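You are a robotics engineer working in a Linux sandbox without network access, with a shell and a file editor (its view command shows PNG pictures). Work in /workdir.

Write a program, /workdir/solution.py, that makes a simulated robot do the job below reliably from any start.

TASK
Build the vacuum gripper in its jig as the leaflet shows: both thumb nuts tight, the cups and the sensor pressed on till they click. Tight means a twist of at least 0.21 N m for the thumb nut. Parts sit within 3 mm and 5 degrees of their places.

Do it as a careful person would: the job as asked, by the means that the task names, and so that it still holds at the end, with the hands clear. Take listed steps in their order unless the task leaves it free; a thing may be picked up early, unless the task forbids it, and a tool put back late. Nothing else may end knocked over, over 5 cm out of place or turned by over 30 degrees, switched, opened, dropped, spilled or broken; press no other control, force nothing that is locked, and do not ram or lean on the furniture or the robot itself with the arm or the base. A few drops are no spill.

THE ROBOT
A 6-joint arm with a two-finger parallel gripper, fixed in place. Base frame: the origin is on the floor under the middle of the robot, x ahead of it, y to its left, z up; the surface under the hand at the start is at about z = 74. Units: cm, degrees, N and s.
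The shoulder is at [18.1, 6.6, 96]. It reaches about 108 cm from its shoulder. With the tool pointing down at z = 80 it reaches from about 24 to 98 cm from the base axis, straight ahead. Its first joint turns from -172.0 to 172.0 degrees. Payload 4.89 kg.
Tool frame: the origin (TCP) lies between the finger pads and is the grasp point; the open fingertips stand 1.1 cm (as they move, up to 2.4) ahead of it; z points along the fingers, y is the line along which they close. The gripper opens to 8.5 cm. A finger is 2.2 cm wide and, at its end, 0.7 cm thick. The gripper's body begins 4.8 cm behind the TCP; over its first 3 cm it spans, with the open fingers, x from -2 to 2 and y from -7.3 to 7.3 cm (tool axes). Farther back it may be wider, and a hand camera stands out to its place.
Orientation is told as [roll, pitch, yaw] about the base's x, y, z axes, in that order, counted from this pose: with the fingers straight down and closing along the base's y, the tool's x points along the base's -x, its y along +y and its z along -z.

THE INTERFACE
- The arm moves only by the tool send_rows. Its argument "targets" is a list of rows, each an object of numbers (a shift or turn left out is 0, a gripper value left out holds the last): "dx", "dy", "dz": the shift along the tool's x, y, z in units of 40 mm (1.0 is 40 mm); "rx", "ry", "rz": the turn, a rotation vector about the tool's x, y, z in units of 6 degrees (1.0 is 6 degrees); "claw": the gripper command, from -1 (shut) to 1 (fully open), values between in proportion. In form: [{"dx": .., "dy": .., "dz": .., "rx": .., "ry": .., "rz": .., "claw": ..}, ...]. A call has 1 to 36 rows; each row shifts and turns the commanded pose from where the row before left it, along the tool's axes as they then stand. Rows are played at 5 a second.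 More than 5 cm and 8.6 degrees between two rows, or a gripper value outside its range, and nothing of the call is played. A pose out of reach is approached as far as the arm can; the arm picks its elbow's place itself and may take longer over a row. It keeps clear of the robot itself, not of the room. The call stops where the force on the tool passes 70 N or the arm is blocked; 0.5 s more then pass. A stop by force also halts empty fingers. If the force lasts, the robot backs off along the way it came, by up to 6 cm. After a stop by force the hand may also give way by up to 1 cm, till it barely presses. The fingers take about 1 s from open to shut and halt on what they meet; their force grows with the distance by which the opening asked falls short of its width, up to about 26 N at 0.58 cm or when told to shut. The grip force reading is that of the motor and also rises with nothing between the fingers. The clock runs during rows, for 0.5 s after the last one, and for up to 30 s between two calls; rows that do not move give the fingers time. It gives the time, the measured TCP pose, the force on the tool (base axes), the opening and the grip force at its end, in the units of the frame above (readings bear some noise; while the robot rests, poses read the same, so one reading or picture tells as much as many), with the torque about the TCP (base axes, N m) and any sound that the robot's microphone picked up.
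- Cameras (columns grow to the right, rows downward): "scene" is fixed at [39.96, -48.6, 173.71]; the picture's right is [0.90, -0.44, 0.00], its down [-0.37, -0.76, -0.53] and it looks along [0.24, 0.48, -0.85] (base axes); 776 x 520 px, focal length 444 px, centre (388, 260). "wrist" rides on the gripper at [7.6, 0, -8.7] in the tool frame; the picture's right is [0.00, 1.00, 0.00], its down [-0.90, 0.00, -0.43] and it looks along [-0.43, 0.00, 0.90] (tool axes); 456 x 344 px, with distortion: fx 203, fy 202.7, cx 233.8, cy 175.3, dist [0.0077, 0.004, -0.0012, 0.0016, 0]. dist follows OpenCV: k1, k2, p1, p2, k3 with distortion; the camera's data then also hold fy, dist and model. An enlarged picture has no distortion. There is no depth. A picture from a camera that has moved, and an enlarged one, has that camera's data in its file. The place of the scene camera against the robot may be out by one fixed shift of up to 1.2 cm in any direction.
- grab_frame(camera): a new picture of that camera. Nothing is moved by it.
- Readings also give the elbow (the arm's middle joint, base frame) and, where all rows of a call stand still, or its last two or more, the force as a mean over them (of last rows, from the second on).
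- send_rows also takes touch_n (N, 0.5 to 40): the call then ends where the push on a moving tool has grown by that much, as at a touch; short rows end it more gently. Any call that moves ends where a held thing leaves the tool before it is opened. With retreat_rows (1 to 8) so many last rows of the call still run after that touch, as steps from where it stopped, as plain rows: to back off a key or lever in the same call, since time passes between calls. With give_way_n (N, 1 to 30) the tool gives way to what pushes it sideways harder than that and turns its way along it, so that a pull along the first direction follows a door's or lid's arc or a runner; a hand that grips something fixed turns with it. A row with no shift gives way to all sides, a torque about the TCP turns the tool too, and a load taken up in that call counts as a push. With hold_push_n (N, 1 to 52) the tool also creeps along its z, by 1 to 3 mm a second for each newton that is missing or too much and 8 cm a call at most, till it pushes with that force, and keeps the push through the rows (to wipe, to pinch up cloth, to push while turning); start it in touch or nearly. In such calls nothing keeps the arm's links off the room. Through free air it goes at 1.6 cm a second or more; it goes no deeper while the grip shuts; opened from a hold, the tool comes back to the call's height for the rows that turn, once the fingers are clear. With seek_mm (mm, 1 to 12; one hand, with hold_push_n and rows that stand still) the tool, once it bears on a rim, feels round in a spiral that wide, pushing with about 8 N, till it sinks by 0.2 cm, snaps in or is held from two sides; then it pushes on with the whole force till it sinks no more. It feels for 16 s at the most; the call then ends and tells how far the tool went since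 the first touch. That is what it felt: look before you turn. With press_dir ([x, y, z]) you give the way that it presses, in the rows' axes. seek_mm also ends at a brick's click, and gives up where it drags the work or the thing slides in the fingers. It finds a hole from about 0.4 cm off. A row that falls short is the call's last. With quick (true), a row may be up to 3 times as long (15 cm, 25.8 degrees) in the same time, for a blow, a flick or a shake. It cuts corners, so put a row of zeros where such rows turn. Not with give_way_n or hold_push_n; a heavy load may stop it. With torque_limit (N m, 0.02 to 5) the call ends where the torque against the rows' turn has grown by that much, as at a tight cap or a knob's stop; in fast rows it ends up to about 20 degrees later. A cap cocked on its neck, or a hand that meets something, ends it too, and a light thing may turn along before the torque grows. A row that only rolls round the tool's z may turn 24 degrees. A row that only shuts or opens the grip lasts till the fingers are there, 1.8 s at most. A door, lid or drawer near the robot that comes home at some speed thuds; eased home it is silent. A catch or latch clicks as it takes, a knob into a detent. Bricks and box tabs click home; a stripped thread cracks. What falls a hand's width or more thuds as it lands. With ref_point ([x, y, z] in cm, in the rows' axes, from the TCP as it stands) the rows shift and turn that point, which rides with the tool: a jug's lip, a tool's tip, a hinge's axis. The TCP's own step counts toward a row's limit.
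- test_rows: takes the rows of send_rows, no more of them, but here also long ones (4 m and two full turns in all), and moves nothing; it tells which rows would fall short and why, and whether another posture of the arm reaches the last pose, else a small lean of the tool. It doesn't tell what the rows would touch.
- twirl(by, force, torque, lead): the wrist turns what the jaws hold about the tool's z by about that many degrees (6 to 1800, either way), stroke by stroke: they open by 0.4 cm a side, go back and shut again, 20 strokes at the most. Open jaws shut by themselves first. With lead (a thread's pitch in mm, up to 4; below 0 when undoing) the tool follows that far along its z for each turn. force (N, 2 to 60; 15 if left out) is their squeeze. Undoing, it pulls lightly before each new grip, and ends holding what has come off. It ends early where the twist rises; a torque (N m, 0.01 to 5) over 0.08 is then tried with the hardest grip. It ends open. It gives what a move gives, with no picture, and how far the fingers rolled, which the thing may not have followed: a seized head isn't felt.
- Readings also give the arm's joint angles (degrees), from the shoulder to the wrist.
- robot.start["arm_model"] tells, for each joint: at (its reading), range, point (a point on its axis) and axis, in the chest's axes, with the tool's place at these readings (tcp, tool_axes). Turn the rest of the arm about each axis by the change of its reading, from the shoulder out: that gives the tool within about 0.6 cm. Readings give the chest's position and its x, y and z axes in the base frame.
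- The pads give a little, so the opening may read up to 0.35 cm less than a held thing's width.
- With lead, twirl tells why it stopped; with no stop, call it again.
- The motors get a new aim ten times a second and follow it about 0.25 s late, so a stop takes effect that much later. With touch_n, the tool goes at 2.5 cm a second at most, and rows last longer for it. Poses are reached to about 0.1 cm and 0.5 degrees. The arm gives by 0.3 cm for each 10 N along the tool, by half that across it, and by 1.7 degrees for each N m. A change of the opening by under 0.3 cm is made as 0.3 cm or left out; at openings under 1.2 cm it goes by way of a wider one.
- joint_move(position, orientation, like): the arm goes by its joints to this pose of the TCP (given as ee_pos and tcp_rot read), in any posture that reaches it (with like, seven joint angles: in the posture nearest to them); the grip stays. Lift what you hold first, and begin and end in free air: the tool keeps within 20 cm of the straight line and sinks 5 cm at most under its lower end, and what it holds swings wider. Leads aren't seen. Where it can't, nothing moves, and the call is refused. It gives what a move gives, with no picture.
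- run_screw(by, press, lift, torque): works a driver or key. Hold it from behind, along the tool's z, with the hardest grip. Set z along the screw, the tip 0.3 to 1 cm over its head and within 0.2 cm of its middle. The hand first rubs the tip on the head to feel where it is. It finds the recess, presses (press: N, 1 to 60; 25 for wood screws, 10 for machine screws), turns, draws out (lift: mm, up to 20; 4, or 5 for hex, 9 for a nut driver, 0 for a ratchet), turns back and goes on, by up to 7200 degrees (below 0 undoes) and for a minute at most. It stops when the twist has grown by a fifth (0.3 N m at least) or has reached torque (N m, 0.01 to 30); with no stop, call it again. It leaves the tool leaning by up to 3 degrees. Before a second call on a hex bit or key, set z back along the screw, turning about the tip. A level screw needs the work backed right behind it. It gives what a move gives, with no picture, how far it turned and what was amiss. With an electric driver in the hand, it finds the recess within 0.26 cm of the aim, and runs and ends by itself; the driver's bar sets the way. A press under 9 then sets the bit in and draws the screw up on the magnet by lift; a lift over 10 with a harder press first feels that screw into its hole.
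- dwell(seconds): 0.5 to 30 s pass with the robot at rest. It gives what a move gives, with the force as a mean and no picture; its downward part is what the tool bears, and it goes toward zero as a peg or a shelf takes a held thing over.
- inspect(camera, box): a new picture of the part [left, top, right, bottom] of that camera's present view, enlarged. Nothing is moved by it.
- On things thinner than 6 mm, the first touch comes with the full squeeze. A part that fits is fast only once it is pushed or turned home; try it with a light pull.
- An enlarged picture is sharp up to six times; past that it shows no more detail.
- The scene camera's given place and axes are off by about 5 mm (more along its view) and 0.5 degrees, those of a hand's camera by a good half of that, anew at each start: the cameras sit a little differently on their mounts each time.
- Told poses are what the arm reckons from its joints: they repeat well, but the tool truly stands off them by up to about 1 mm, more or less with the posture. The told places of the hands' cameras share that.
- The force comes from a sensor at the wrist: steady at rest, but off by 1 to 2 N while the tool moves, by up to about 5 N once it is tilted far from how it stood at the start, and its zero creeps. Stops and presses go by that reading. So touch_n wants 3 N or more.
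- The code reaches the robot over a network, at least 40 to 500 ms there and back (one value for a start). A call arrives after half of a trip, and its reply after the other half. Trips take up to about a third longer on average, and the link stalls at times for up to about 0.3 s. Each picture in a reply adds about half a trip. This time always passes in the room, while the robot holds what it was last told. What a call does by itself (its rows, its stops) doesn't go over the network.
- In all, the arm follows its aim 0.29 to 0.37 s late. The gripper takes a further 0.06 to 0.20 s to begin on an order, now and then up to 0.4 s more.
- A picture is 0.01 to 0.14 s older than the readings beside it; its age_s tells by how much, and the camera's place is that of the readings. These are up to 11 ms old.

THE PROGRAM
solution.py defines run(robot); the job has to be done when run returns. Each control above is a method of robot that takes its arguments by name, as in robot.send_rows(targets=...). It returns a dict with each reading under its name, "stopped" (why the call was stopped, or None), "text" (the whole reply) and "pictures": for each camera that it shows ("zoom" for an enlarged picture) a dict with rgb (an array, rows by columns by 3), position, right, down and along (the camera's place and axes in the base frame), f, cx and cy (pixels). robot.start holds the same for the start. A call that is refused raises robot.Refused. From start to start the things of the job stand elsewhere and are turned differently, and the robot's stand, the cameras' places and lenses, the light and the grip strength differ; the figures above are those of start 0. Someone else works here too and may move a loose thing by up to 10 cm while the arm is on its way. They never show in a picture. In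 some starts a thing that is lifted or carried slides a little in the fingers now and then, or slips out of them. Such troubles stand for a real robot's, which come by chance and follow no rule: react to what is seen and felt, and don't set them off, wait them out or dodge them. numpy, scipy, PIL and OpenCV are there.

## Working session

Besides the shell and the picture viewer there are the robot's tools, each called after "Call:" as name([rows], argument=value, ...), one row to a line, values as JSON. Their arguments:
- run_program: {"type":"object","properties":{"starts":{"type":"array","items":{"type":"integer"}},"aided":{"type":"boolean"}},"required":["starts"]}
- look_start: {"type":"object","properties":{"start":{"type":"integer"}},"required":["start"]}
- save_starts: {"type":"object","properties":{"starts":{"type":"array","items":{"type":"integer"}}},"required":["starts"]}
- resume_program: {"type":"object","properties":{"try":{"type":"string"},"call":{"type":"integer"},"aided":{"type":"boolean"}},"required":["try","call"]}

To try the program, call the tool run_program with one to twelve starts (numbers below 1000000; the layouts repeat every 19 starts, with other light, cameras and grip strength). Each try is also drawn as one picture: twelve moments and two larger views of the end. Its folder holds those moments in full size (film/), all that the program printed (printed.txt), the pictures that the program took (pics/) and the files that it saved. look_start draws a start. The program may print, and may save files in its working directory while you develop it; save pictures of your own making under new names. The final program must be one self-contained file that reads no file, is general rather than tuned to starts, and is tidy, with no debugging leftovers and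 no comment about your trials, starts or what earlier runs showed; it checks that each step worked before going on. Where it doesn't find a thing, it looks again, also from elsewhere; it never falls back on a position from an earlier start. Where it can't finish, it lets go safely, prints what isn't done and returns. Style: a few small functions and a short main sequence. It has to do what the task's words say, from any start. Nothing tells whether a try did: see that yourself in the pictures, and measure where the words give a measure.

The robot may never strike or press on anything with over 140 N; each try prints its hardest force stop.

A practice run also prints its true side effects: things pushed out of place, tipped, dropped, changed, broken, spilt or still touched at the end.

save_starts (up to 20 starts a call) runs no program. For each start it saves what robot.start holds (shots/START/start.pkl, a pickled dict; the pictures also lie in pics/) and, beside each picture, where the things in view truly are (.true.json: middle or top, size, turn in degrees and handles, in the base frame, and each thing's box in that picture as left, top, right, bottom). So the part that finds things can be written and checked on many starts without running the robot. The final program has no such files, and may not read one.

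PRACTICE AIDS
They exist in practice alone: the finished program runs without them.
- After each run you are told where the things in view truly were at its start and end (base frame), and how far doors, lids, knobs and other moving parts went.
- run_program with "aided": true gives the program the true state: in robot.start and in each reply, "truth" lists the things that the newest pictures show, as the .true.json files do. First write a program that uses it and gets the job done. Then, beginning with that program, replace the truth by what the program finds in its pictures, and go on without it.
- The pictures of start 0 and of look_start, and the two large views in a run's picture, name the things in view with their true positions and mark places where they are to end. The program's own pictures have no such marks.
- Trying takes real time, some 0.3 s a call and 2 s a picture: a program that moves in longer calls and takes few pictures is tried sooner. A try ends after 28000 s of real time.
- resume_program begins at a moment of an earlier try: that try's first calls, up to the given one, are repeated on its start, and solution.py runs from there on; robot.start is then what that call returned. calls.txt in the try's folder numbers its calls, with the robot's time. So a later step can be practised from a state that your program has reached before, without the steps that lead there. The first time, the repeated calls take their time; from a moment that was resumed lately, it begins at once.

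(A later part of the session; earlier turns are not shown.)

```bash
cd /workdir && ls dev runs | head -100 && wc -l dev/p*.py dev/dbg.py
```

```text
dev:
build.sh
data.py
dbg.py
geo.py
mont.py
old_p4.py
p1_shapes.py
p2_vision.py
p3_find.py
p4_arm.py
p5_table.py
p6_task.py
t1.py
t2.py
x0.py

runs:
002_start0
003_start0
004_start1
005_start1
006_start10
007_start10
008_start1
009_start0
009_start11
009_start17
009_start7
010_start1
010_start10
010_start12
010_start13
010_start18
010_start2
010_start3
010_start4
010_start5
010_start6
010_start8
010_start9
  232 dev/p1_shapes.py
  166 dev/p2_vision.py
  157 dev/p3_find.py
  151 dev/p4_arm.py
  250 dev/p5_table.py
  194 dev/p6_task.py
   74 dev/dbg.py
 1224 total
```

```bash
cd /workdir && cat dev/p1_shapes.py dev/p2_vision.py
```

```text
"""Builds the vacuum gripper in its jig.

Lengths are in cm and angles in degrees. A pose is a 4x4 matrix in the base frame. A part's own frame
has its origin under the middle of its foot, x along its length and z up.
"""
import copy
import functools
import itertools
from collections import namedtuple

import cv2
import numpy as np
from scipy.spatial.transform import Rotation

inv, norm = np.linalg.inv, np.linalg.norm


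# ---------------------------------------------------------------- poses and shapes

def shift(x=0.0, y=0.0, z=0.0):
    pose = np.eye(4)
    pose[:3, 3] = x, y, z
    return pose


def turn(x=0.0, y=0.0, z=0.0):
    """The turn by a rotation vector."""
    pose = np.eye(4)
    pose[:3, :3] = Rotation.from_rotvec([x, y, z], degrees=True).as_matrix()
    return pose


def rotvec(pose):
    return Rotation.from_matrix(pose[:3, :3]).as_rotvec(degrees=True)


def apply(pose, points):
    return np.asarray(points, float) @ pose[:3, :3].T + pose[:3, 3]


def heading(pose):
    return np.degrees(np.arctan2(pose[1, 0], pose[0, 0]))


def tilt(pose):
    return np.degrees(np.arccos(np.clip(pose[2, 2], -1, 1)))


def wrap(angle, period=360):
    return (angle + period / 2) % period - period / 2


def box(x, y, z0, z1, length, width, edges='tbv'):
    """A solid; edges names those that show in a picture: t(op), b(ottom), v(ertical)."""
    return (x, y, z0, z1, length / 2, width / 2, 0), edges


def rod(x, z0, z1, radius, edges='tbv', y=0):
    return (x, y, z0, z1, 0, 0, radius), edges


def ring(x, z, radius, y=0):
    """A circle that shows but has no bulk, such as the rim of a hole."""
    return rod(x, z, z, radius, 't', y)


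def pair(make, *places):
    return [make(side * x) for x in places for side in (-1, 1)]


def rim(solid, spacing):
    """Points all round a solid's ground plan, the first one again at the end."""
    x, y, _, _, hx, hy, r = solid
    if r:
        angles = np.linspace(0, 2 * np.pi, 4 * int(np.clip(1.6 * r / spacing, 4, 12)) + 1)
        return np.c_[x + r * np.cos(angles), y + r * np.sin(angles)]
    corners = np.array([[-hx, -hy], [hx, -hy], [hx, hy], [-hx, hy], [-hx, -hy]]) + [x, y]
    return np.vstack([line(a, b, spacing)[:-1] for a, b in zip(corners, corners[1:])] + [corners[0]])


def line(a, b, spacing):
    return np.linspace(a, b, int(norm(np.subtract(a, b)) / spacing) + 2)


def at_levels(plan, levels):
    return np.vstack([np.c_[plan, np.full(len(plan), z)] for z in levels])


class Shape:
    """Upright boxes and rods."""

    def __init__(self, pieces):
        self.pieces = pieces
        self.solids = np.array([solid for solid, _ in pieces if solid[3] > solid[2]], float)
        self.hulls = [at_levels(rim(s, .4 if s[6] else 99), s[2:4]) for s in self.solids]
        self.wires = np.vstack([at_levels(rim(s, .7), s[2:4]) for s in self.solids] +
                               [at_levels(rim(s, 99), line(s[2], s[3], .7)) for s in self.solids])
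        low, high = self.wires.min(0), self.wires.max(0)
        self.corners = np.array(list(itertools.product(*zip(low, high))))
        self.middle, self.size = (low + high) / 2, high - low

    def distance(self, points):
        """How far each point is outside the shape; negative inside."""
        s, p = self.solids, points[..., None, :]
        qx, qy = abs(p[..., 0] - s[:, 0]) - s[:, 4], abs(p[..., 1] - s[:, 1]) - s[:, 5]
        flat = np.hypot(qx.clip(0), qy.clip(0)) + np.maximum(qx, qy).clip(max=0) - s[:, 6]
        return np.maximum(flat, np.maximum(s[:, 2] - p[..., 2], p[..., 2] - s[:, 3])).min(-1)

    def edges(self, eye, spacing):
        """Points on the edges and on the outline as seen from the eye, and their tangents."""
        lines = []
        for solid, which in self.pieces:
            x, y, z0, z1, _, _, r = solid
            lines += [at_levels(rim(solid, spacing), [z]) for z, letter in ((z1, 't'), (z0, 'b')) if letter in which]
            posts = rim(solid, 99)[:4]
            if r:
                aside = np.arccos(min(1, r / np.hypot(eye[0] - x, eye[1] - y)))
                angles = np.arctan2(eye[1] - y, eye[0] - x) + np.array([-aside, aside])
                posts = np.c_[x + r * np.cos(angles), y + r * np.sin(angles)]
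            lines += [line((*post, z0), (*post, z1), spacing) for post in posts if 'v' in which]
        starts, ends = np.vstack([points[:-1] for points in lines]), np.vstack([points[1:] for points in lines])
        return (starts + ends) / 2, (ends - starts) / norm(ends - starts, axis=1)[:, None]


STUD, BORE, STEMS = 3.4, 1.7, (-12, -8.2, 8.2, 12)
CARTRIDGE = [rod(0, .1, 2.96, .6, 'bv'), ring(0, 3.1, .5), rod(0, 0, 3.1, .48, '')]
SHAPES = {name: Shape(pieces) for name, pieces in dict(
    jig=[box(0, 0, 0, .84, 28.8, 10.9, 't'), box(0, 0, .84, 1.97, 13.15, 7.97), ring(0, 1.97, 2.25),
         *pair(lambda x: box(x, 0, .84, 6.25, 1.55, 2.75), 10.08),
         *pair(lambda x: box(x, 0, 1.97, 2.57, 1.35, 4.07, 't'), 5.655), *pair(lambda x: ring(x, 2.68, .464), 5.73),
         *[piece for x in (-3.615, 3.615) for side in (-1, 1) for piece in
           (box(x, side * 3.21, 1.97, 2.57, 2.02, 1.255, 't'), ring(x, 2.68, .464, side * 3.286))]],
    racks=[box(-27.5, -3.4, 0, 1.2, 16, 3), box(-27.5, -3.4, 0, .7, 18.6, 1.5),
           box(-27.5, 3.7, 0, 1.2, 16.8, 3.4), box(-27.5, 3.7, 0, .7, 19.4, 1.5)],
    rests=[box(-20.5, -11, 0, .4, 10, 1.2), *pair(lambda x: box(x - 20.5, -11, 0, 1, .8, 4.5), 5),
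           box(36.5, 4, 0, .4, 5.6, 1.2), *pair(lambda x: box(x + 36.5, 4, 0, 1, .8, 6.2), 2.8)],
    leaflet=[box(14.85, 0, -.3, 0, 29.7, 42, 't')],
    flange=[rod(0, 0, 1, 2.2, ''), box(0, 0, 1, 2.3, 9.6, 4.8),
            *pair(lambda x: rod(x, 2.3, 8.75, .4, 'bv'), STUD), *pair(lambda x: ring(x, 8.9, .3), STUD)],
    gasket=[box(0, 0, 0, .3, 9.58, 4.78, 'tb'), box(0, 0, .3, .3, 4.43, 1.4, 't'),
            *pair(lambda x: ring(x, .3, .472), STUD)],
    manifold=[box(0, 0, 0, 2.6, 9.57, 4.76), *pair(lambda x: box(x, 0, .7, 1.9, 1.1, 1.2, ''), 5.35),
              ring(0, 2.6, .65), *pair(lambda x: ring(x, 2.6, .65), BORE), *pair(lambda x: ring(x, 2.6, .478), STUD)],
    ejector=CARTRIDGE,
    filter=CARTRIDGE,
    beam=[box(0, 0, 0, 1.2, 27, 3.6), ring(0, 1.2, .65), *pair(lambda x: ring(x, 1.2, .65), BORE),
          *pair(lambda x: ring(x, 1.2, .425), STUD), *[ring(x, 1.2, .82) for x in STEMS]],
    stem=[rod(0, .03, .86, .795), rod(0, .86, 3.2, .6, 'bv'), rod(0, 3.2, 3.6, .5, 't'),
          rod(0, 3.6, 4.2, .4, 'v'), ring(0, 4.35, .3)],
    keeper=[box(0, 0, 0, .6, 27, 2.8), ring(0, .6, .475), *pair(lambda x: ring(x, .6, .425), STUD),
            *[ring(x, .6, .64) for x in STEMS]],
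    nut=[rod(0, 0, .4, .8, ''), rod(0, .4, 1.43, 1.38), ring(0, 1.5, .43)],
    cup=[rod(0, 0, 1, .9, 'bv'), rod(0, 1.3, 1.5, 1.3, 'b'), rod(0, 1, 2.4, 1.05, ''), rod(0, 2.35, 2.4, 1.4, 't')],
    sensor=[rod(0, 0, .55, .45, ''), rod(0, .55, 2.43, .9), rod(0, 2.43, 3.05, .85, 'tv')],
).items()}


class Thing:
    def __init__(self, kind, pose, shape=None):
        self.kind, self.pose, self.shape, self.merit = kind, pose, shape or SHAPES[kind], 0

    @property
    def wires(self):
        return apply(self.pose, self.shape.wires)

    @property
    def middle(self):
        return apply(self.pose, self.shape.middle)

    @property
    def corners(self):
        return apply(self.pose, self.shape.corners)

    def distance(self, points):
        return self.shape.distance(apply(inv(self.pose), points))

    def nearest(self, points, enough):
        """The least distance of the points, up to enough."""
        corners = self.corners
        near = ((points > corners.min(0) - enough) & (points < corners.max(0) + enough)).all(-1)
        return self.distance(points[near]).min(initial=enough)


def clearance(thing, others, enough=2.0):
    """The least gap between the thing and the others, up to enough; negative where they overlap."""
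    wires, least = thing.wires, enough
    low, high = wires.min(0) - enough, wires.max(0) + enough
    for other in others:
        corners = other.corners
        if (corners.max(0) > low).all() and (corners.min(0) < high).all():
            least = min(least, other.nearest(wires, enough), thing.nearest(other.wires, enough))
    return least


def is_round(kind):
    return SHAPES[kind].size[0] < 4


def resting(kind, rotation, spot):
    """The thing so turned, with its middle over the spot and its lowest point level with it."""
    thing = Thing(kind, rotation)
    thing.pose = shift(*(spot - np.r_[thing.middle[:2], thing.wires[:, 2].min()])) @ rotation
    return thing


# ---------------------------------------------------------------- the hand

DOWN = turn(y=180)
WIDE = 8.5


def finger_tip(opening):
    """How far the fingertips stand ahead of the TCP: they swing forward as they shut."""
    return min(np.sqrt(5.72 ** 2 - (opening / 2 - .47) ** 2) - 3.22, 2.42)


@functools.lru_cache
def hand_shape(opening):
    tip, half = finger_tip(opening), opening / 2
    pieces = [box(0, 0, -10.5, -4.8, 4, 8.6), rod(0, -30, -10.3, 4.2), box(-4.2, 0, -12.3, -8.4, 2.6, 4),
              box(7, 0, -12.5, -8.4, 5.6, 2.8)]
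    for side in (-1, 1):
        pieces += [box(0, side * (half + .37), tip - 3.8, tip, 2.2, .74),
                   box(0, side * (half + .7), tip - 3.8, tip - .6, 1.4, 1.4),
                   box(0, side * (half + 1.5), tip - 6, tip - 3.8, 3, 3),
                   box(0, side * (half / 2 + 2.9), -9.5, tip - 5.5, 3.6, 4.9)]
    return Shape(pieces)


def hand_at(pose, opening):
    return Thing('hand', pose, hand_shape(round(opening, 1)))


# ---------------------------------------------------------------- measuring in pictures

def camera_pose(picture):
    pose = shift(*picture['position'])
    pose[:3, :3] = Rotation.from_matrix(np.c_[picture['right'], picture['down'], picture['along']]).as_matrix()
    return pose


class Camera:
    def __init__(self, pose, f, centre, size):
        self.pose, self.f, self.centre, self.size = pose, f, centre, np.array(size)

    @property
    def eye(self):
        return self.pose[:3, 3]

    def project(self, points):
        q = apply(inv(self.pose), points)
        return q[..., :2] / q[..., 2:].clip(.1) * self.f + self.centre

    def on_level(self, pixels, z):
        """Where the pixels' lines of sight meet a level plane."""
        rays = ((pixels - self.centre) / self.f) @ self.pose[:3, :2].T + self.pose[:3, 2]
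        return self.eye + rays * (z - self.eye[2]) / rays[..., 2:].clip(max=-.1)

    def inside(self, pixels, margin=3):
        return ((pixels > margin) & (pixels < self.size - margin - 1)).all(-1)

    def scale(self, thing):
        """Pixels to the cm at the thing."""
        return self.f / norm(thing.middle - self.eye)

    def silhouette(self, things, grow=0):
        mask = np.zeros(self.size[::-1], np.uint8)
        for thing in things:
            for hull in thing.shape.hulls:
                hull = apply(thing.pose, hull)
                hull = hull[(hull - self.eye) @ self.pose[:3, 2] > .5]
                if len(hull):
                    pixels = cv2.convexHull(np.round(self.project(hull) * 8).astype(np.int32))
                    cv2.fillConvexPoly(mask, pixels, 1, shift=3)
        return cv2.dilate(mask, np.ones((2 * grow + 1,) * 2)) > 0


class View(Camera):
    """An undistorted picture, and the hand that shows in it."""

    def __init__(self, picture, correction, hand):
        self.told, self.hand = camera_pose(picture), hand
        self.image = cv2.GaussianBlur(picture['rgb'].astype(np.float32), (0, 0), .8)
        centre = np.array([picture['cx'], picture['cy']]) - .5
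        super().__init__(self.told @ correction, picture['f'], centre, self.image.shape[1::-1])

    def colours(self, pixels):
        pixels = pixels.astype(np.float32)
        return cv2.remap(self.image, pixels[..., 0], pixels[..., 1], cv2.INTER_CUBIC, borderMode=cv2.BORDER_REPLICATE)

    def hidden(self, points, things, margin):
        """Which points have one of the things between them and the camera."""
        rays = self.eye - points
        steps = points[:, None] + rays[:, None] * np.geomspace(.004, .75, 48)[:, None]
        hidden = np.zeros(steps.shape[:2], bool)
        for thing in things:
            corners = thing.corners
            near = ((steps > corners.min(0) - .2) & (steps < corners.max(0) + .2)).all(-1)
            hidden[near] |= thing.distance(steps[near]) < margin
        return hidden.any(1)

    def outline(self, thing, others):
        """The thing's visible edge points, their pixels and their normals in the picture."""
        spacing = np.clip(8 / self.scale(thing), .1, .4)
        points, tangents = thing.shape.edges(apply(inv(thing.pose), self.eye), spacing)
        points, ahead = apply(thing.pose, points), apply(thing.pose, points + .01 * tangents)
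        keep = self.inside(self.project(points))
        keep[keep] = ~self.hidden(points[keep], [thing], -.012)
        keep[keep] = ~self.hidden(points[keep], [self.hand], .08) & ~self.hidden(points[keep], others, -.012)
        pixels = self.project(points[keep])
        along = self.project(ahead[keep]) - pixels
        return points[keep], pixels, np.c_[-along[:, 1], along[:, 0]] / norm(along, axis=1)[:, None].clip(1e-9)

    def contrast(self, pixels, normals, reach):
        """The colour gradient across each edge point, in half pixels from -reach to reach."""
        steps = np.arange(-reach - .5, reach + .6, .5)
        across = pixels[:, None] + normals[:, None] * steps[:, None]
        profile = sum(self.colours(across + side * normals[:, None, ::-1] * [-1, 1]) for side in (-1, 0, 1)) / 3
        return norm(profile[:, 2:] - profile[:, :-2], axis=2)

    def offsets(self, pixels, normals, reach):
        """How many pixels the nearest strong edge is off along each normal, and a weight for it."""
        g = self.contrast(pixels, normals, reach + .5)
        steps = np.arange(-reach, reach + .1, .5)
        before, at, after = g[:, :-2], g[:, 1:-1], g[:, 2:]
        score = np.sqrt(at) * (at > before) * (at >= after) * np.exp(-(steps / reach) ** 2)
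        best = np.arange(len(g)), score.argmax(1)
        before, at, after = before[best], at[best], after[best]
        fine = .25 * np.clip((before - after) / (before - 2 * at + after - 1e-6), -1, 1)
        return steps[best[1]] + fine, np.clip((at - 1.5) / 6, 0, 1) * (score[best] > 0)


def edge_equations(view, thing, others, reach):
    """Weighted equations for a small motion (shift, turn about its middle) of the thing, and for one of the camera."""
    points, pixels, normals = view.outline(thing, others)
    if not len(points):
        return np.zeros((0, 6)), np.zeros((0, 6)), np.zeros(0), np.zeros(0)
    q = apply(inv(view.pose), points)
    scale = view.f / q[:, 2].mean()
    reach = max(2, round(reach * scale))
    offsets, weights = view.offsets(pixels, normals, reach)
    slope = np.c_[normals, -(normals * q[:, :2]).sum(1) / q[:, 2]] * view.f / q[:, 2:]
    world = slope @ view.pose[:3, :3].T
    own = np.c_[world, np.radians(np.cross(points - thing.middle, world))]
    return own / scale, -np.c_[slope, np.radians(np.cross(q, slope))] / scale, offsets / scale, weights


def all_equations(views, thing, others, reach):
    return map(np.concatenate, zip(*[edge_equations(view, thing, others, reach) for view in views]))


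def solve(rows, offsets, weights, tolerance, moved, spread):
    """A robust least-squares step; spread tells how far each unknown is expected to move in all."""
    step = np.zeros(rows.shape[1])
    for _ in range(6):
        w = weights / (1 + ((offsets - rows @ step) / tolerance) ** 2) / (4 * tolerance) ** 2
        step = np.linalg.solve(rows.T @ (rows * w[:, None]) + np.diag(spread ** -2.0),
                               rows.T @ (w * offsets) - moved / spread ** 2)
    return step


def nudge(thing, step):
    middle = thing.middle
    thing.pose = shift(*(middle + step[:3])) @ turn(*step[3:]) @ shift(*-middle) @ thing.pose


def fit(views, thing, spread, others=(), reach=.3, axes=np.eye(4)):
    """Moves the thing till its edges lie on those of the pictures; returns the share of them that do.

    spread is the expected error of its shift and turn about the given axes."""
    basis, moved = np.kron(np.eye(2), axes[:3, :3]), np.zeros(6)
    for span in np.geomspace(reach, .04, 6):
        rows, _, offsets, weights = all_equations(views, thing, others, span)
        step = solve(rows @ basis, offsets, weights, span / 4, moved, np.array(spread, float))
        nudge(thing, basis @ step)
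        moved += step
    return support(views, thing, others)


def support(views, thing, others=()):
    _, _, offsets, weights = all_equations(views, thing, others, .12)
    limit = max(.04, 1.2 / min(view.scale(thing) for view in views))
    return float((weights * (abs(offsets) < limit)).sum() / max(len(offsets), 20))


def fit_camera(views, jig, others, correction):
    """Fits the jig's pose and the camera's true seat on its mount to several views; returns the correction."""
    spread, moved = np.array([3, 3, 1, .001, .001, 10, .3, .3, .3, .5, .5, .5]), np.zeros(12)
    for span in np.geomspace(.6, .05, 9):
        own, camera, offsets, weights = all_equations(views, jig, others, span)
        step = solve(np.c_[own, camera], offsets, weights, span / 4, moved, spread)
        nudge(jig, step[:6])
        correction = correction @ shift(*step[6:9]) @ turn(*step[9:])
        moved += step
        for view in views:
            view.pose = view.told @ correction
    return correction
```

```bash
cd /workdir && cat dev/p3_find.py dev/p4_arm.py
```

```text
# ---------------------------------------------------------------- finding things in pictures

# Each paint's ranges of log(red / green), log(blue / green) and log(green / the table's green).
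PAINTS = dict(table=(-9, -.33, -.42, -.02, -9, 9), violet=(-.42, .3, .5, 9, -9, 9), navy=(-9, -.42, .35, 9, -9, 9),
              sky=(-1.2, -.28, .1, .55, -.9, 9), grey=(-.3, .25, -.25, .25, -.55, 9), black=(-.45, .3, -.3, .3, -9, -.35),
              red=(.6, 9, -.45, .6, -9, 9), orange=(.38, 1.3, -9, -.4, -9, 9), yellow=(-.2, .35, -9, -.5, -9, 9),
              brass=(-9, .4, -9, -.45, -9, 9))
PAINT_OF = dict(keeper='red', manifold='navy', beam='grey', flange='grey', gasket='black', sensor='orange',
                cup='sky', stem='brass', ejector='yellow', filter='grey', nut='black')
LOOKS_LIKE = dict(jig=('manifold', 'beam', 'flange', 'filter'), racks=('gasket', 'nut', 'filter'), rests=('nut', 'filter'))
UNKNOWN = .4


def paints(view):
    """A mask for each paint."""
    logs = np.log(view.image.clip(0) + 3)
    red, blue, light = logs[..., 0] - logs[..., 1], logs[..., 2] - logs[..., 1], logs[..., 1]
    green = (red < -.4) & (blue > -.5) & (blue < .05)
    if green.any():
        blue, light = blue - np.median(blue[green]) - .2, light - np.median(light[green])
    return {name: (red > a) & (red < b) & (blue > c) & (blue < d) & (light > e) & (light < f)
            for name, (a, b, c, d, e, f) in PAINTS.items()}


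def blobs(mask, least):
    """The patches of at least so many pixels, the largest first, each as its pixels."""
    count, labels, stats, _ = cv2.connectedComponentsWithStats(mask.astype(np.uint8))
    order = sorted(range(1, count), key=lambda i: -stats[i, cv2.CC_STAT_AREA])
    return [np.argwhere(labels == i)[:, ::-1] for i in order if stats[i, cv2.CC_STAT_AREA] >= least]


def match(view, mask, guesses, span):
    """Slides each guess by up to span to where its silhouette covers the mask best; returns them, the best first."""
    middle, size = guesses[0].middle, guesses[0].shape.size
    scale = np.clip(14 / size[1], 2.5, 9)
    slide = int(span * scale) + 1
    half = int((.6 * norm(size) + size[2] / 2 + .5) * scale) + slide
    above = Camera(shift(*view.eye) @ turn(x=180), scale * (view.eye[2] - middle[2]), 0, (2 * half + 1,) * 2)
    above.centre = half - above.project(middle)
    pixels = view.project(above.on_level(np.dstack(np.indices(above.size)[::-1]), middle[2])).astype(np.float32)
    plan = cv2.remap(mask.astype(np.float32), pixels[..., 0], pixels[..., 1], cv2.INTER_LINEAR, borderValue=UNKNOWN)
    for guess in guesses:
        inside = above.silhouette([guess])[slide:-slide, slide:-slide].astype(np.float32)
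        border = cv2.dilate(inside, np.ones((5, 5))) - inside
        scores = cv2.matchTemplate(plan, inside / (inside.sum() + 1) - border / (border.sum() + 1), cv2.TM_CCORR)
        _, guess.merit, _, (column, row) = cv2.minMaxLoc(scores)
        guess.pose = shift((column - slide) / scale, (slide - row) / scale) @ guess.pose
    return sorted(guesses, key=lambda guess: -guess.merit)


def postures(kind):
    """The ways that a part may rest: for each a list of its turns, and how much less likely it is than upright."""
    if is_round(kind):
        lying = [turn(z=yaw) @ turn(y=90) for yaw in range(0, 360, 20)]
        return [([np.eye(4)], 0), (lying, .1)] + [([turn(x=180)], .15)] * (kind in ('cup', 'nut', 'sensor'))
    rolls = (0, -33, 33) if kind == 'keeper' else (0,)
    step = 4 if SHAPES[kind].size[0] > 20 else 9
    return [([turn(z=yaw) @ turn(x=roll) for yaw in range(0, 180, step)], .1 * bool(roll)) for roll in rolls]


def lift_onto(view, thing, fixed):
    """Slides the thing up its line of sight till it is no longer sunk in what stands there."""
    ray = view.eye - thing.middle
    if clearance(thing, fixed, .1) < -min(thing.shape.size[2] / 8, .2):
        while clearance(thing, fixed, .1) < -.02:
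            thing.pose = shift(*(ray * .1 / ray[2])) @ thing.pose


def identify(view, mask, kind, pixels, level, fixed):
    """The part of this kind that explains a patch best."""
    size = SHAPES[kind].size
    patch = view.on_level(pixels, level + min(size) / 2)
    spot, span = np.r_[patch.mean(0)[:2], level], np.clip(np.ptp(patch, axis=0).max() / 2, size[0] / 3 + 1.5, 11)
    options = []
    for turns, doubt in postures(kind):
        part = match(view, mask, [resting(kind, rotation, spot) for rotation in turns], span)[0]
        if part.merit > .4:
            lift_onto(view, part, [thing for thing in fixed if thing.kind != 'leaflet'])
            part.merit += fit([view], part, [.3, .3, .01, .01, .01, 4], fixed, .4) - doubt
        options.append(part)
    return max(options, key=lambda part: part.merit)


def detect(view, level, fixed):
    """What may be loose parts in a picture; level is the table's height and fixed is all else that may show."""
    masks, scale = paints(view), view.f / (view.eye[2] - level)
    grow, table = int(.25 * scale) + 1, np.zeros(view.size[::-1], np.uint8)
    patches = blobs(masks['table'], 1000)
    if patches:
        cv2.fillConvexPoly(table, cv2.convexHull(np.vstack(patches).astype(np.int32)), 1)
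    shadows = [(thing.kind, view.silhouette([thing], grow)) for thing in (view.hand, *fixed)]
    found = []
    for kind, paint in PAINT_OF.items():
        unknown = np.any([table == 0, view.silhouette([part for part in found if part.kind != 'stem'], grow),
                          *(shadow for other, shadow in shadows if kind in LOOKS_LIKE.get(other, PAINT_OF))], axis=0)
        mask = np.where(unknown, UNKNOWN, masks[paint] | masks['grey'] & (kind == 'sensor'))
        least = .25 * min(SHAPES[kind].size[:2].prod(), 30) * scale ** 2
        for pixels in blobs(masks[paint] & ~unknown, least):
            while len(pixels) > least:
                part = identify(view, mask, kind, pixels, level, fixed)
                covered = view.silhouette([part], grow)
                left = pixels[~covered[pixels[:, 1], pixels[:, 0]]]
                if part.merit < 1.1 or len(pixels) - len(left) < least:
                    break
                part.merit += min(scale, 25) / 100
                found.append(part)
                pixels, mask[covered] = left, UNKNOWN
    return found


def merge(known, found):
    """Of parts that would fill the same space, keeps the best seen."""
    kept = []
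    for part in sorted(known + found, key=lambda part: -part.merit):
        if clearance(part, kept, .1) > -.1 and all(other.distance(part.middle) > .4 for other in kept):
            kept.append(part)
    return kept


def is_gone(view, part):
    """Whether the picture shows bare table where the part was."""
    shadow = view.silhouette([part])
    return shadow.sum() > 30 and paints(view)['table'][shadow].mean() > .55


def is_upside_down(view, cartridge):
    """A cartridge's two dark O-rings lie near its foot."""
    eye = apply(inv(cartridge.pose), view.eye)
    angles = np.arctan2(eye[1], eye[0]) + np.linspace(-.7, .7, 9)
    levels = np.arange(.3, 1.45, .04)
    dips = []
    for z in (levels, 3.1 - levels):
        points = apply(cartridge.pose, at_levels(.6 * np.c_[np.cos(angles), np.sin(angles)], z))
        green = np.median(view.colours(view.project(points).reshape(len(z), -1, 2))[..., 1], axis=1)
        dips.append(1 - green.min() / np.median(green))
    return dips[1] > max(.25, 2 * dips[0])


def find_jig(view, level):
    masks = paints(view)
    for pixels in blobs(cv2.morphologyEx(masks['violet'].astype(np.uint8), cv2.MORPH_CLOSE, np.ones((3, 3))), 300)[:3]:
        spot = view.on_level(pixels.mean(0), level + 2) - [0, 0, 2]
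        jig = match(view, ~masks['table'], [resting('jig', turn(z=yaw), spot) for yaw in range(45, 136, 3)], 3)[0]
        if fit([view], jig, [1, 1, .01, .01, .01, 3], reach=.5) > .6:
            return jig


def find_leaflet(views, jig):
    """The leaflet leans back behind the jig; its outline is sought against the table, without its print."""
    blanks = [copy.copy(view) for view in views]
    for view in blanks:
        view.image = cv2.GaussianBlur(np.dstack([paints(view)['table'].astype(np.float32) * 50] * 3), (0, 0), 1)
    guesses = [Thing('leaflet', jig.pose @ shift(x, y) @ turn(z=-90) @ turn(y=-61))
               for x in (-10, -5, 0, 5, 10) for y in (-16, -21)]
    return max(guesses, key=lambda guess: fit(blanks, guess, [4, 4, .01, .01, .01, 8], reach=4))


# ---------------------------------------------------------------- the arm

SHOULDER = np.array([6, 0, 96])


class Setback(Exception):
    """Something went wrong; it may be tried again."""


def bearing(point):
    return np.degrees(np.arctan2(point[1], point[0] - SHOULDER[0]))


def outward(angle, point):
    """The turn that leans downward fingers away from the robot."""
    return turn(z=bearing(point)) @ turn(y=-angle) @ turn(z=-bearing(point))


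def lean_and_yaw(pose):
    """The hand's lean as a rotation vector, and its yaw as the last joint can take it."""
    axis = np.cross([0, 0, -1], pose[:3, 2])
    lean = axis / max(norm(axis), 1e-9) * tilt(pose @ DOWN)
    ahead = bearing(wrist_joints(pose)[-1])
    return np.r_[lean, ahead + wrap(heading(turn(*-lean) @ pose @ DOWN) - ahead)]


def wrist_joints(pose):
    """The middles of the wrist's three housings, from the hand back to the forearm."""
    last = pose[:3, 3] - 24.2 * pose[:3, 2]
    azimuth = np.radians(bearing(last)) - np.arcsin(13.3 / max(norm((last - SHOULDER)[:2]), 13.3))
    side = np.array([-np.sin(azimuth), np.cos(azimuth), 0])
    link = np.cross(side, pose[:3, 2])
    middle = last + 10 * link / norm(link)
    return np.array([last, middle, middle - 13.3 * side])


def in_reach(pose, limit=80.8):
    forearm_end = wrist_joints(pose)[-1]
    return 18 < norm(forearm_end - SHOULDER) < limit and abs(lean_and_yaw(pose)[3] - bearing(forearm_end)) < 150


def raised(pose, z):
    """The pose at another height, drawn in toward the robot if it has to be."""
    pose = shift(z=z - pose[2, 3]) @ pose
    while norm(wrist_joints(pose)[-1] - SHOULDER) > 80.8:
        pose = shift(*apply(turn(z=bearing(pose[:3, 3])), [-.5, 0, 0])) @ pose
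    return pose


def between(start, goal, step):
    """Poses along the straight way, both ends included."""
    a, b = (np.r_[pose[:3, 3], lean_and_yaw(pose)] for pose in (start, goal))
    count = int(max(norm((b - a)[:3]) / step, (norm((b - a)[3:6]) + abs((b - a)[6])) / 8)) + 1
    return [shift(*v[:3]) @ turn(*v[3:6]) @ turn(z=v[6]) @ DOWN for v in np.linspace(a, b, count + 1)]


def row(start, goal):
    change = inv(start) @ goal
    return dict(zip(('dx', 'dy', 'dz', 'rx', 'ry', 'rz'), map(float, np.r_[change[:3, 3] / 4, rotvec(change) / 6])))


def claw(opening):
    return dict(claw=float(np.clip(2 * opening / WIDE - 1, -1, 1)))


class Arm:
    """The robot's controls in terms of poses. load is the part in the fingers, posed in the tool frame."""

    def __init__(self, robot):
        self.robot, self.load, self.sounds = robot, None, []
        self.read(robot.start)
        exact = self.pose.copy()
        exact[:3, :3] = Rotation.from_matrix(np.transpose(robot.start['arm_model']['tool_axes'])).as_matrix()
        self.lens = robot.start['pictures']['wrist']
        self.mount, self.correction = inv(exact) @ camera_pose(self.lens), np.eye(4)

    def read(self, reply):
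        roll, pitch, yaw = reply['tcp_rot']
        self.pose = shift(*reply['ee_pos']) @ turn(z=yaw) @ turn(y=pitch) @ turn(x=roll) @ DOWN
        self.opening, self.force = reply['width'], np.array(reply['contact_force'])
        self.sounds += [text for text in reply['text'].splitlines() if text.startswith('heard')]
        return reply

    @property
    def held(self):
        """The load as it stands in the room."""
        return Thing(self.load.kind, self.pose @ self.load.pose)

    def play(self, rows, **options):
        """Plays rows; True if they ran to their end. Only rows that feel their way are expected to stop."""
        for first in range(0, len(rows), 36):
            stopped = self.read(self.robot.send_rows(targets=rows[first:first + 36], **options))['stopped']
            if self.load and self.opening < GRIPS[self.load.kind].width - .65:
                raise Setback(f'the {self.load.kind} slipped out')
            if stopped and not options:
                raise Setback(f'the arm was stopped: {stopped}')
            if stopped:
                return False
        return True

    def move(self, *poses, step=3.5, opening=None, **options):
        """Moves straight from pose to pose, with a pause at each corner."""
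        rows = []
        for start, goal in zip((self.pose, *poses), poses):
            way = between(start, goal, step)
            rows += [{}] * bool(rows) + [row(a, b) for a, b in zip(way, way[1:])]
        if opening:
            rows[0].update(claw(opening))
        return self.play(rows, **options)

    def rise(self, height, step=1.0, **options):
        return self.move(shift(z=height) @ self.pose, step=step, **options)

    def settle(self, goal):
        for _ in range(3):
            self.move(goal, step=1)
            if norm((self.pose - goal)[:2, 3]) < .04 and norm(rotvec(inv(goal) @ self.pose)) < .35:
                return

    def relax(self):
        """Takes the push off the tool."""
        if self.force[2] > 3:
            self.rise(.03 * self.force[2])

    def grip(self, opening):
        self.play([claw(opening)])

    def release(self):
        self.load = None
        self.grip(self.opening + 1.2)

    def picture(self, left=0, top=0, right=1, bottom=1):
        """A part of the wrist camera's view, given in shares of its width and height."""
        height, width = self.lens['rgb'].shape[:2]
        box = [int(round(edge)) for edge in (left * width, top * height, right * width, bottom * height)]
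        picture = self.robot.inspect(camera='wrist', box=box)['pictures']['zoom']
        return View(picture, self.correction, hand_at(self.pose, self.opening))

    def look(self, points, margin):
        """An enlarged picture that takes in the points."""
        lens = self.lens
        q = apply(inv(self.pose @ self.mount @ self.correction), points)
        depth, size = q[:, 2:].clip(3), np.array(lens['rgb'].shape[1::-1])
        shares = (q[:, :2] / depth * lens['f'] + [lens['cx'], lens['cy']]) / size
        pad = margin * lens['f'] / depth / size
        low, high = (shares - pad).min(0).clip(0, 1), (shares + pad).max(0).clip(0, 1)
        span = max((high - low).max(), 1 / 6)
        low = ((low + high - span) / 2).clip(0, 1 - span)
        return self.picture(*low, *(low + span))
```

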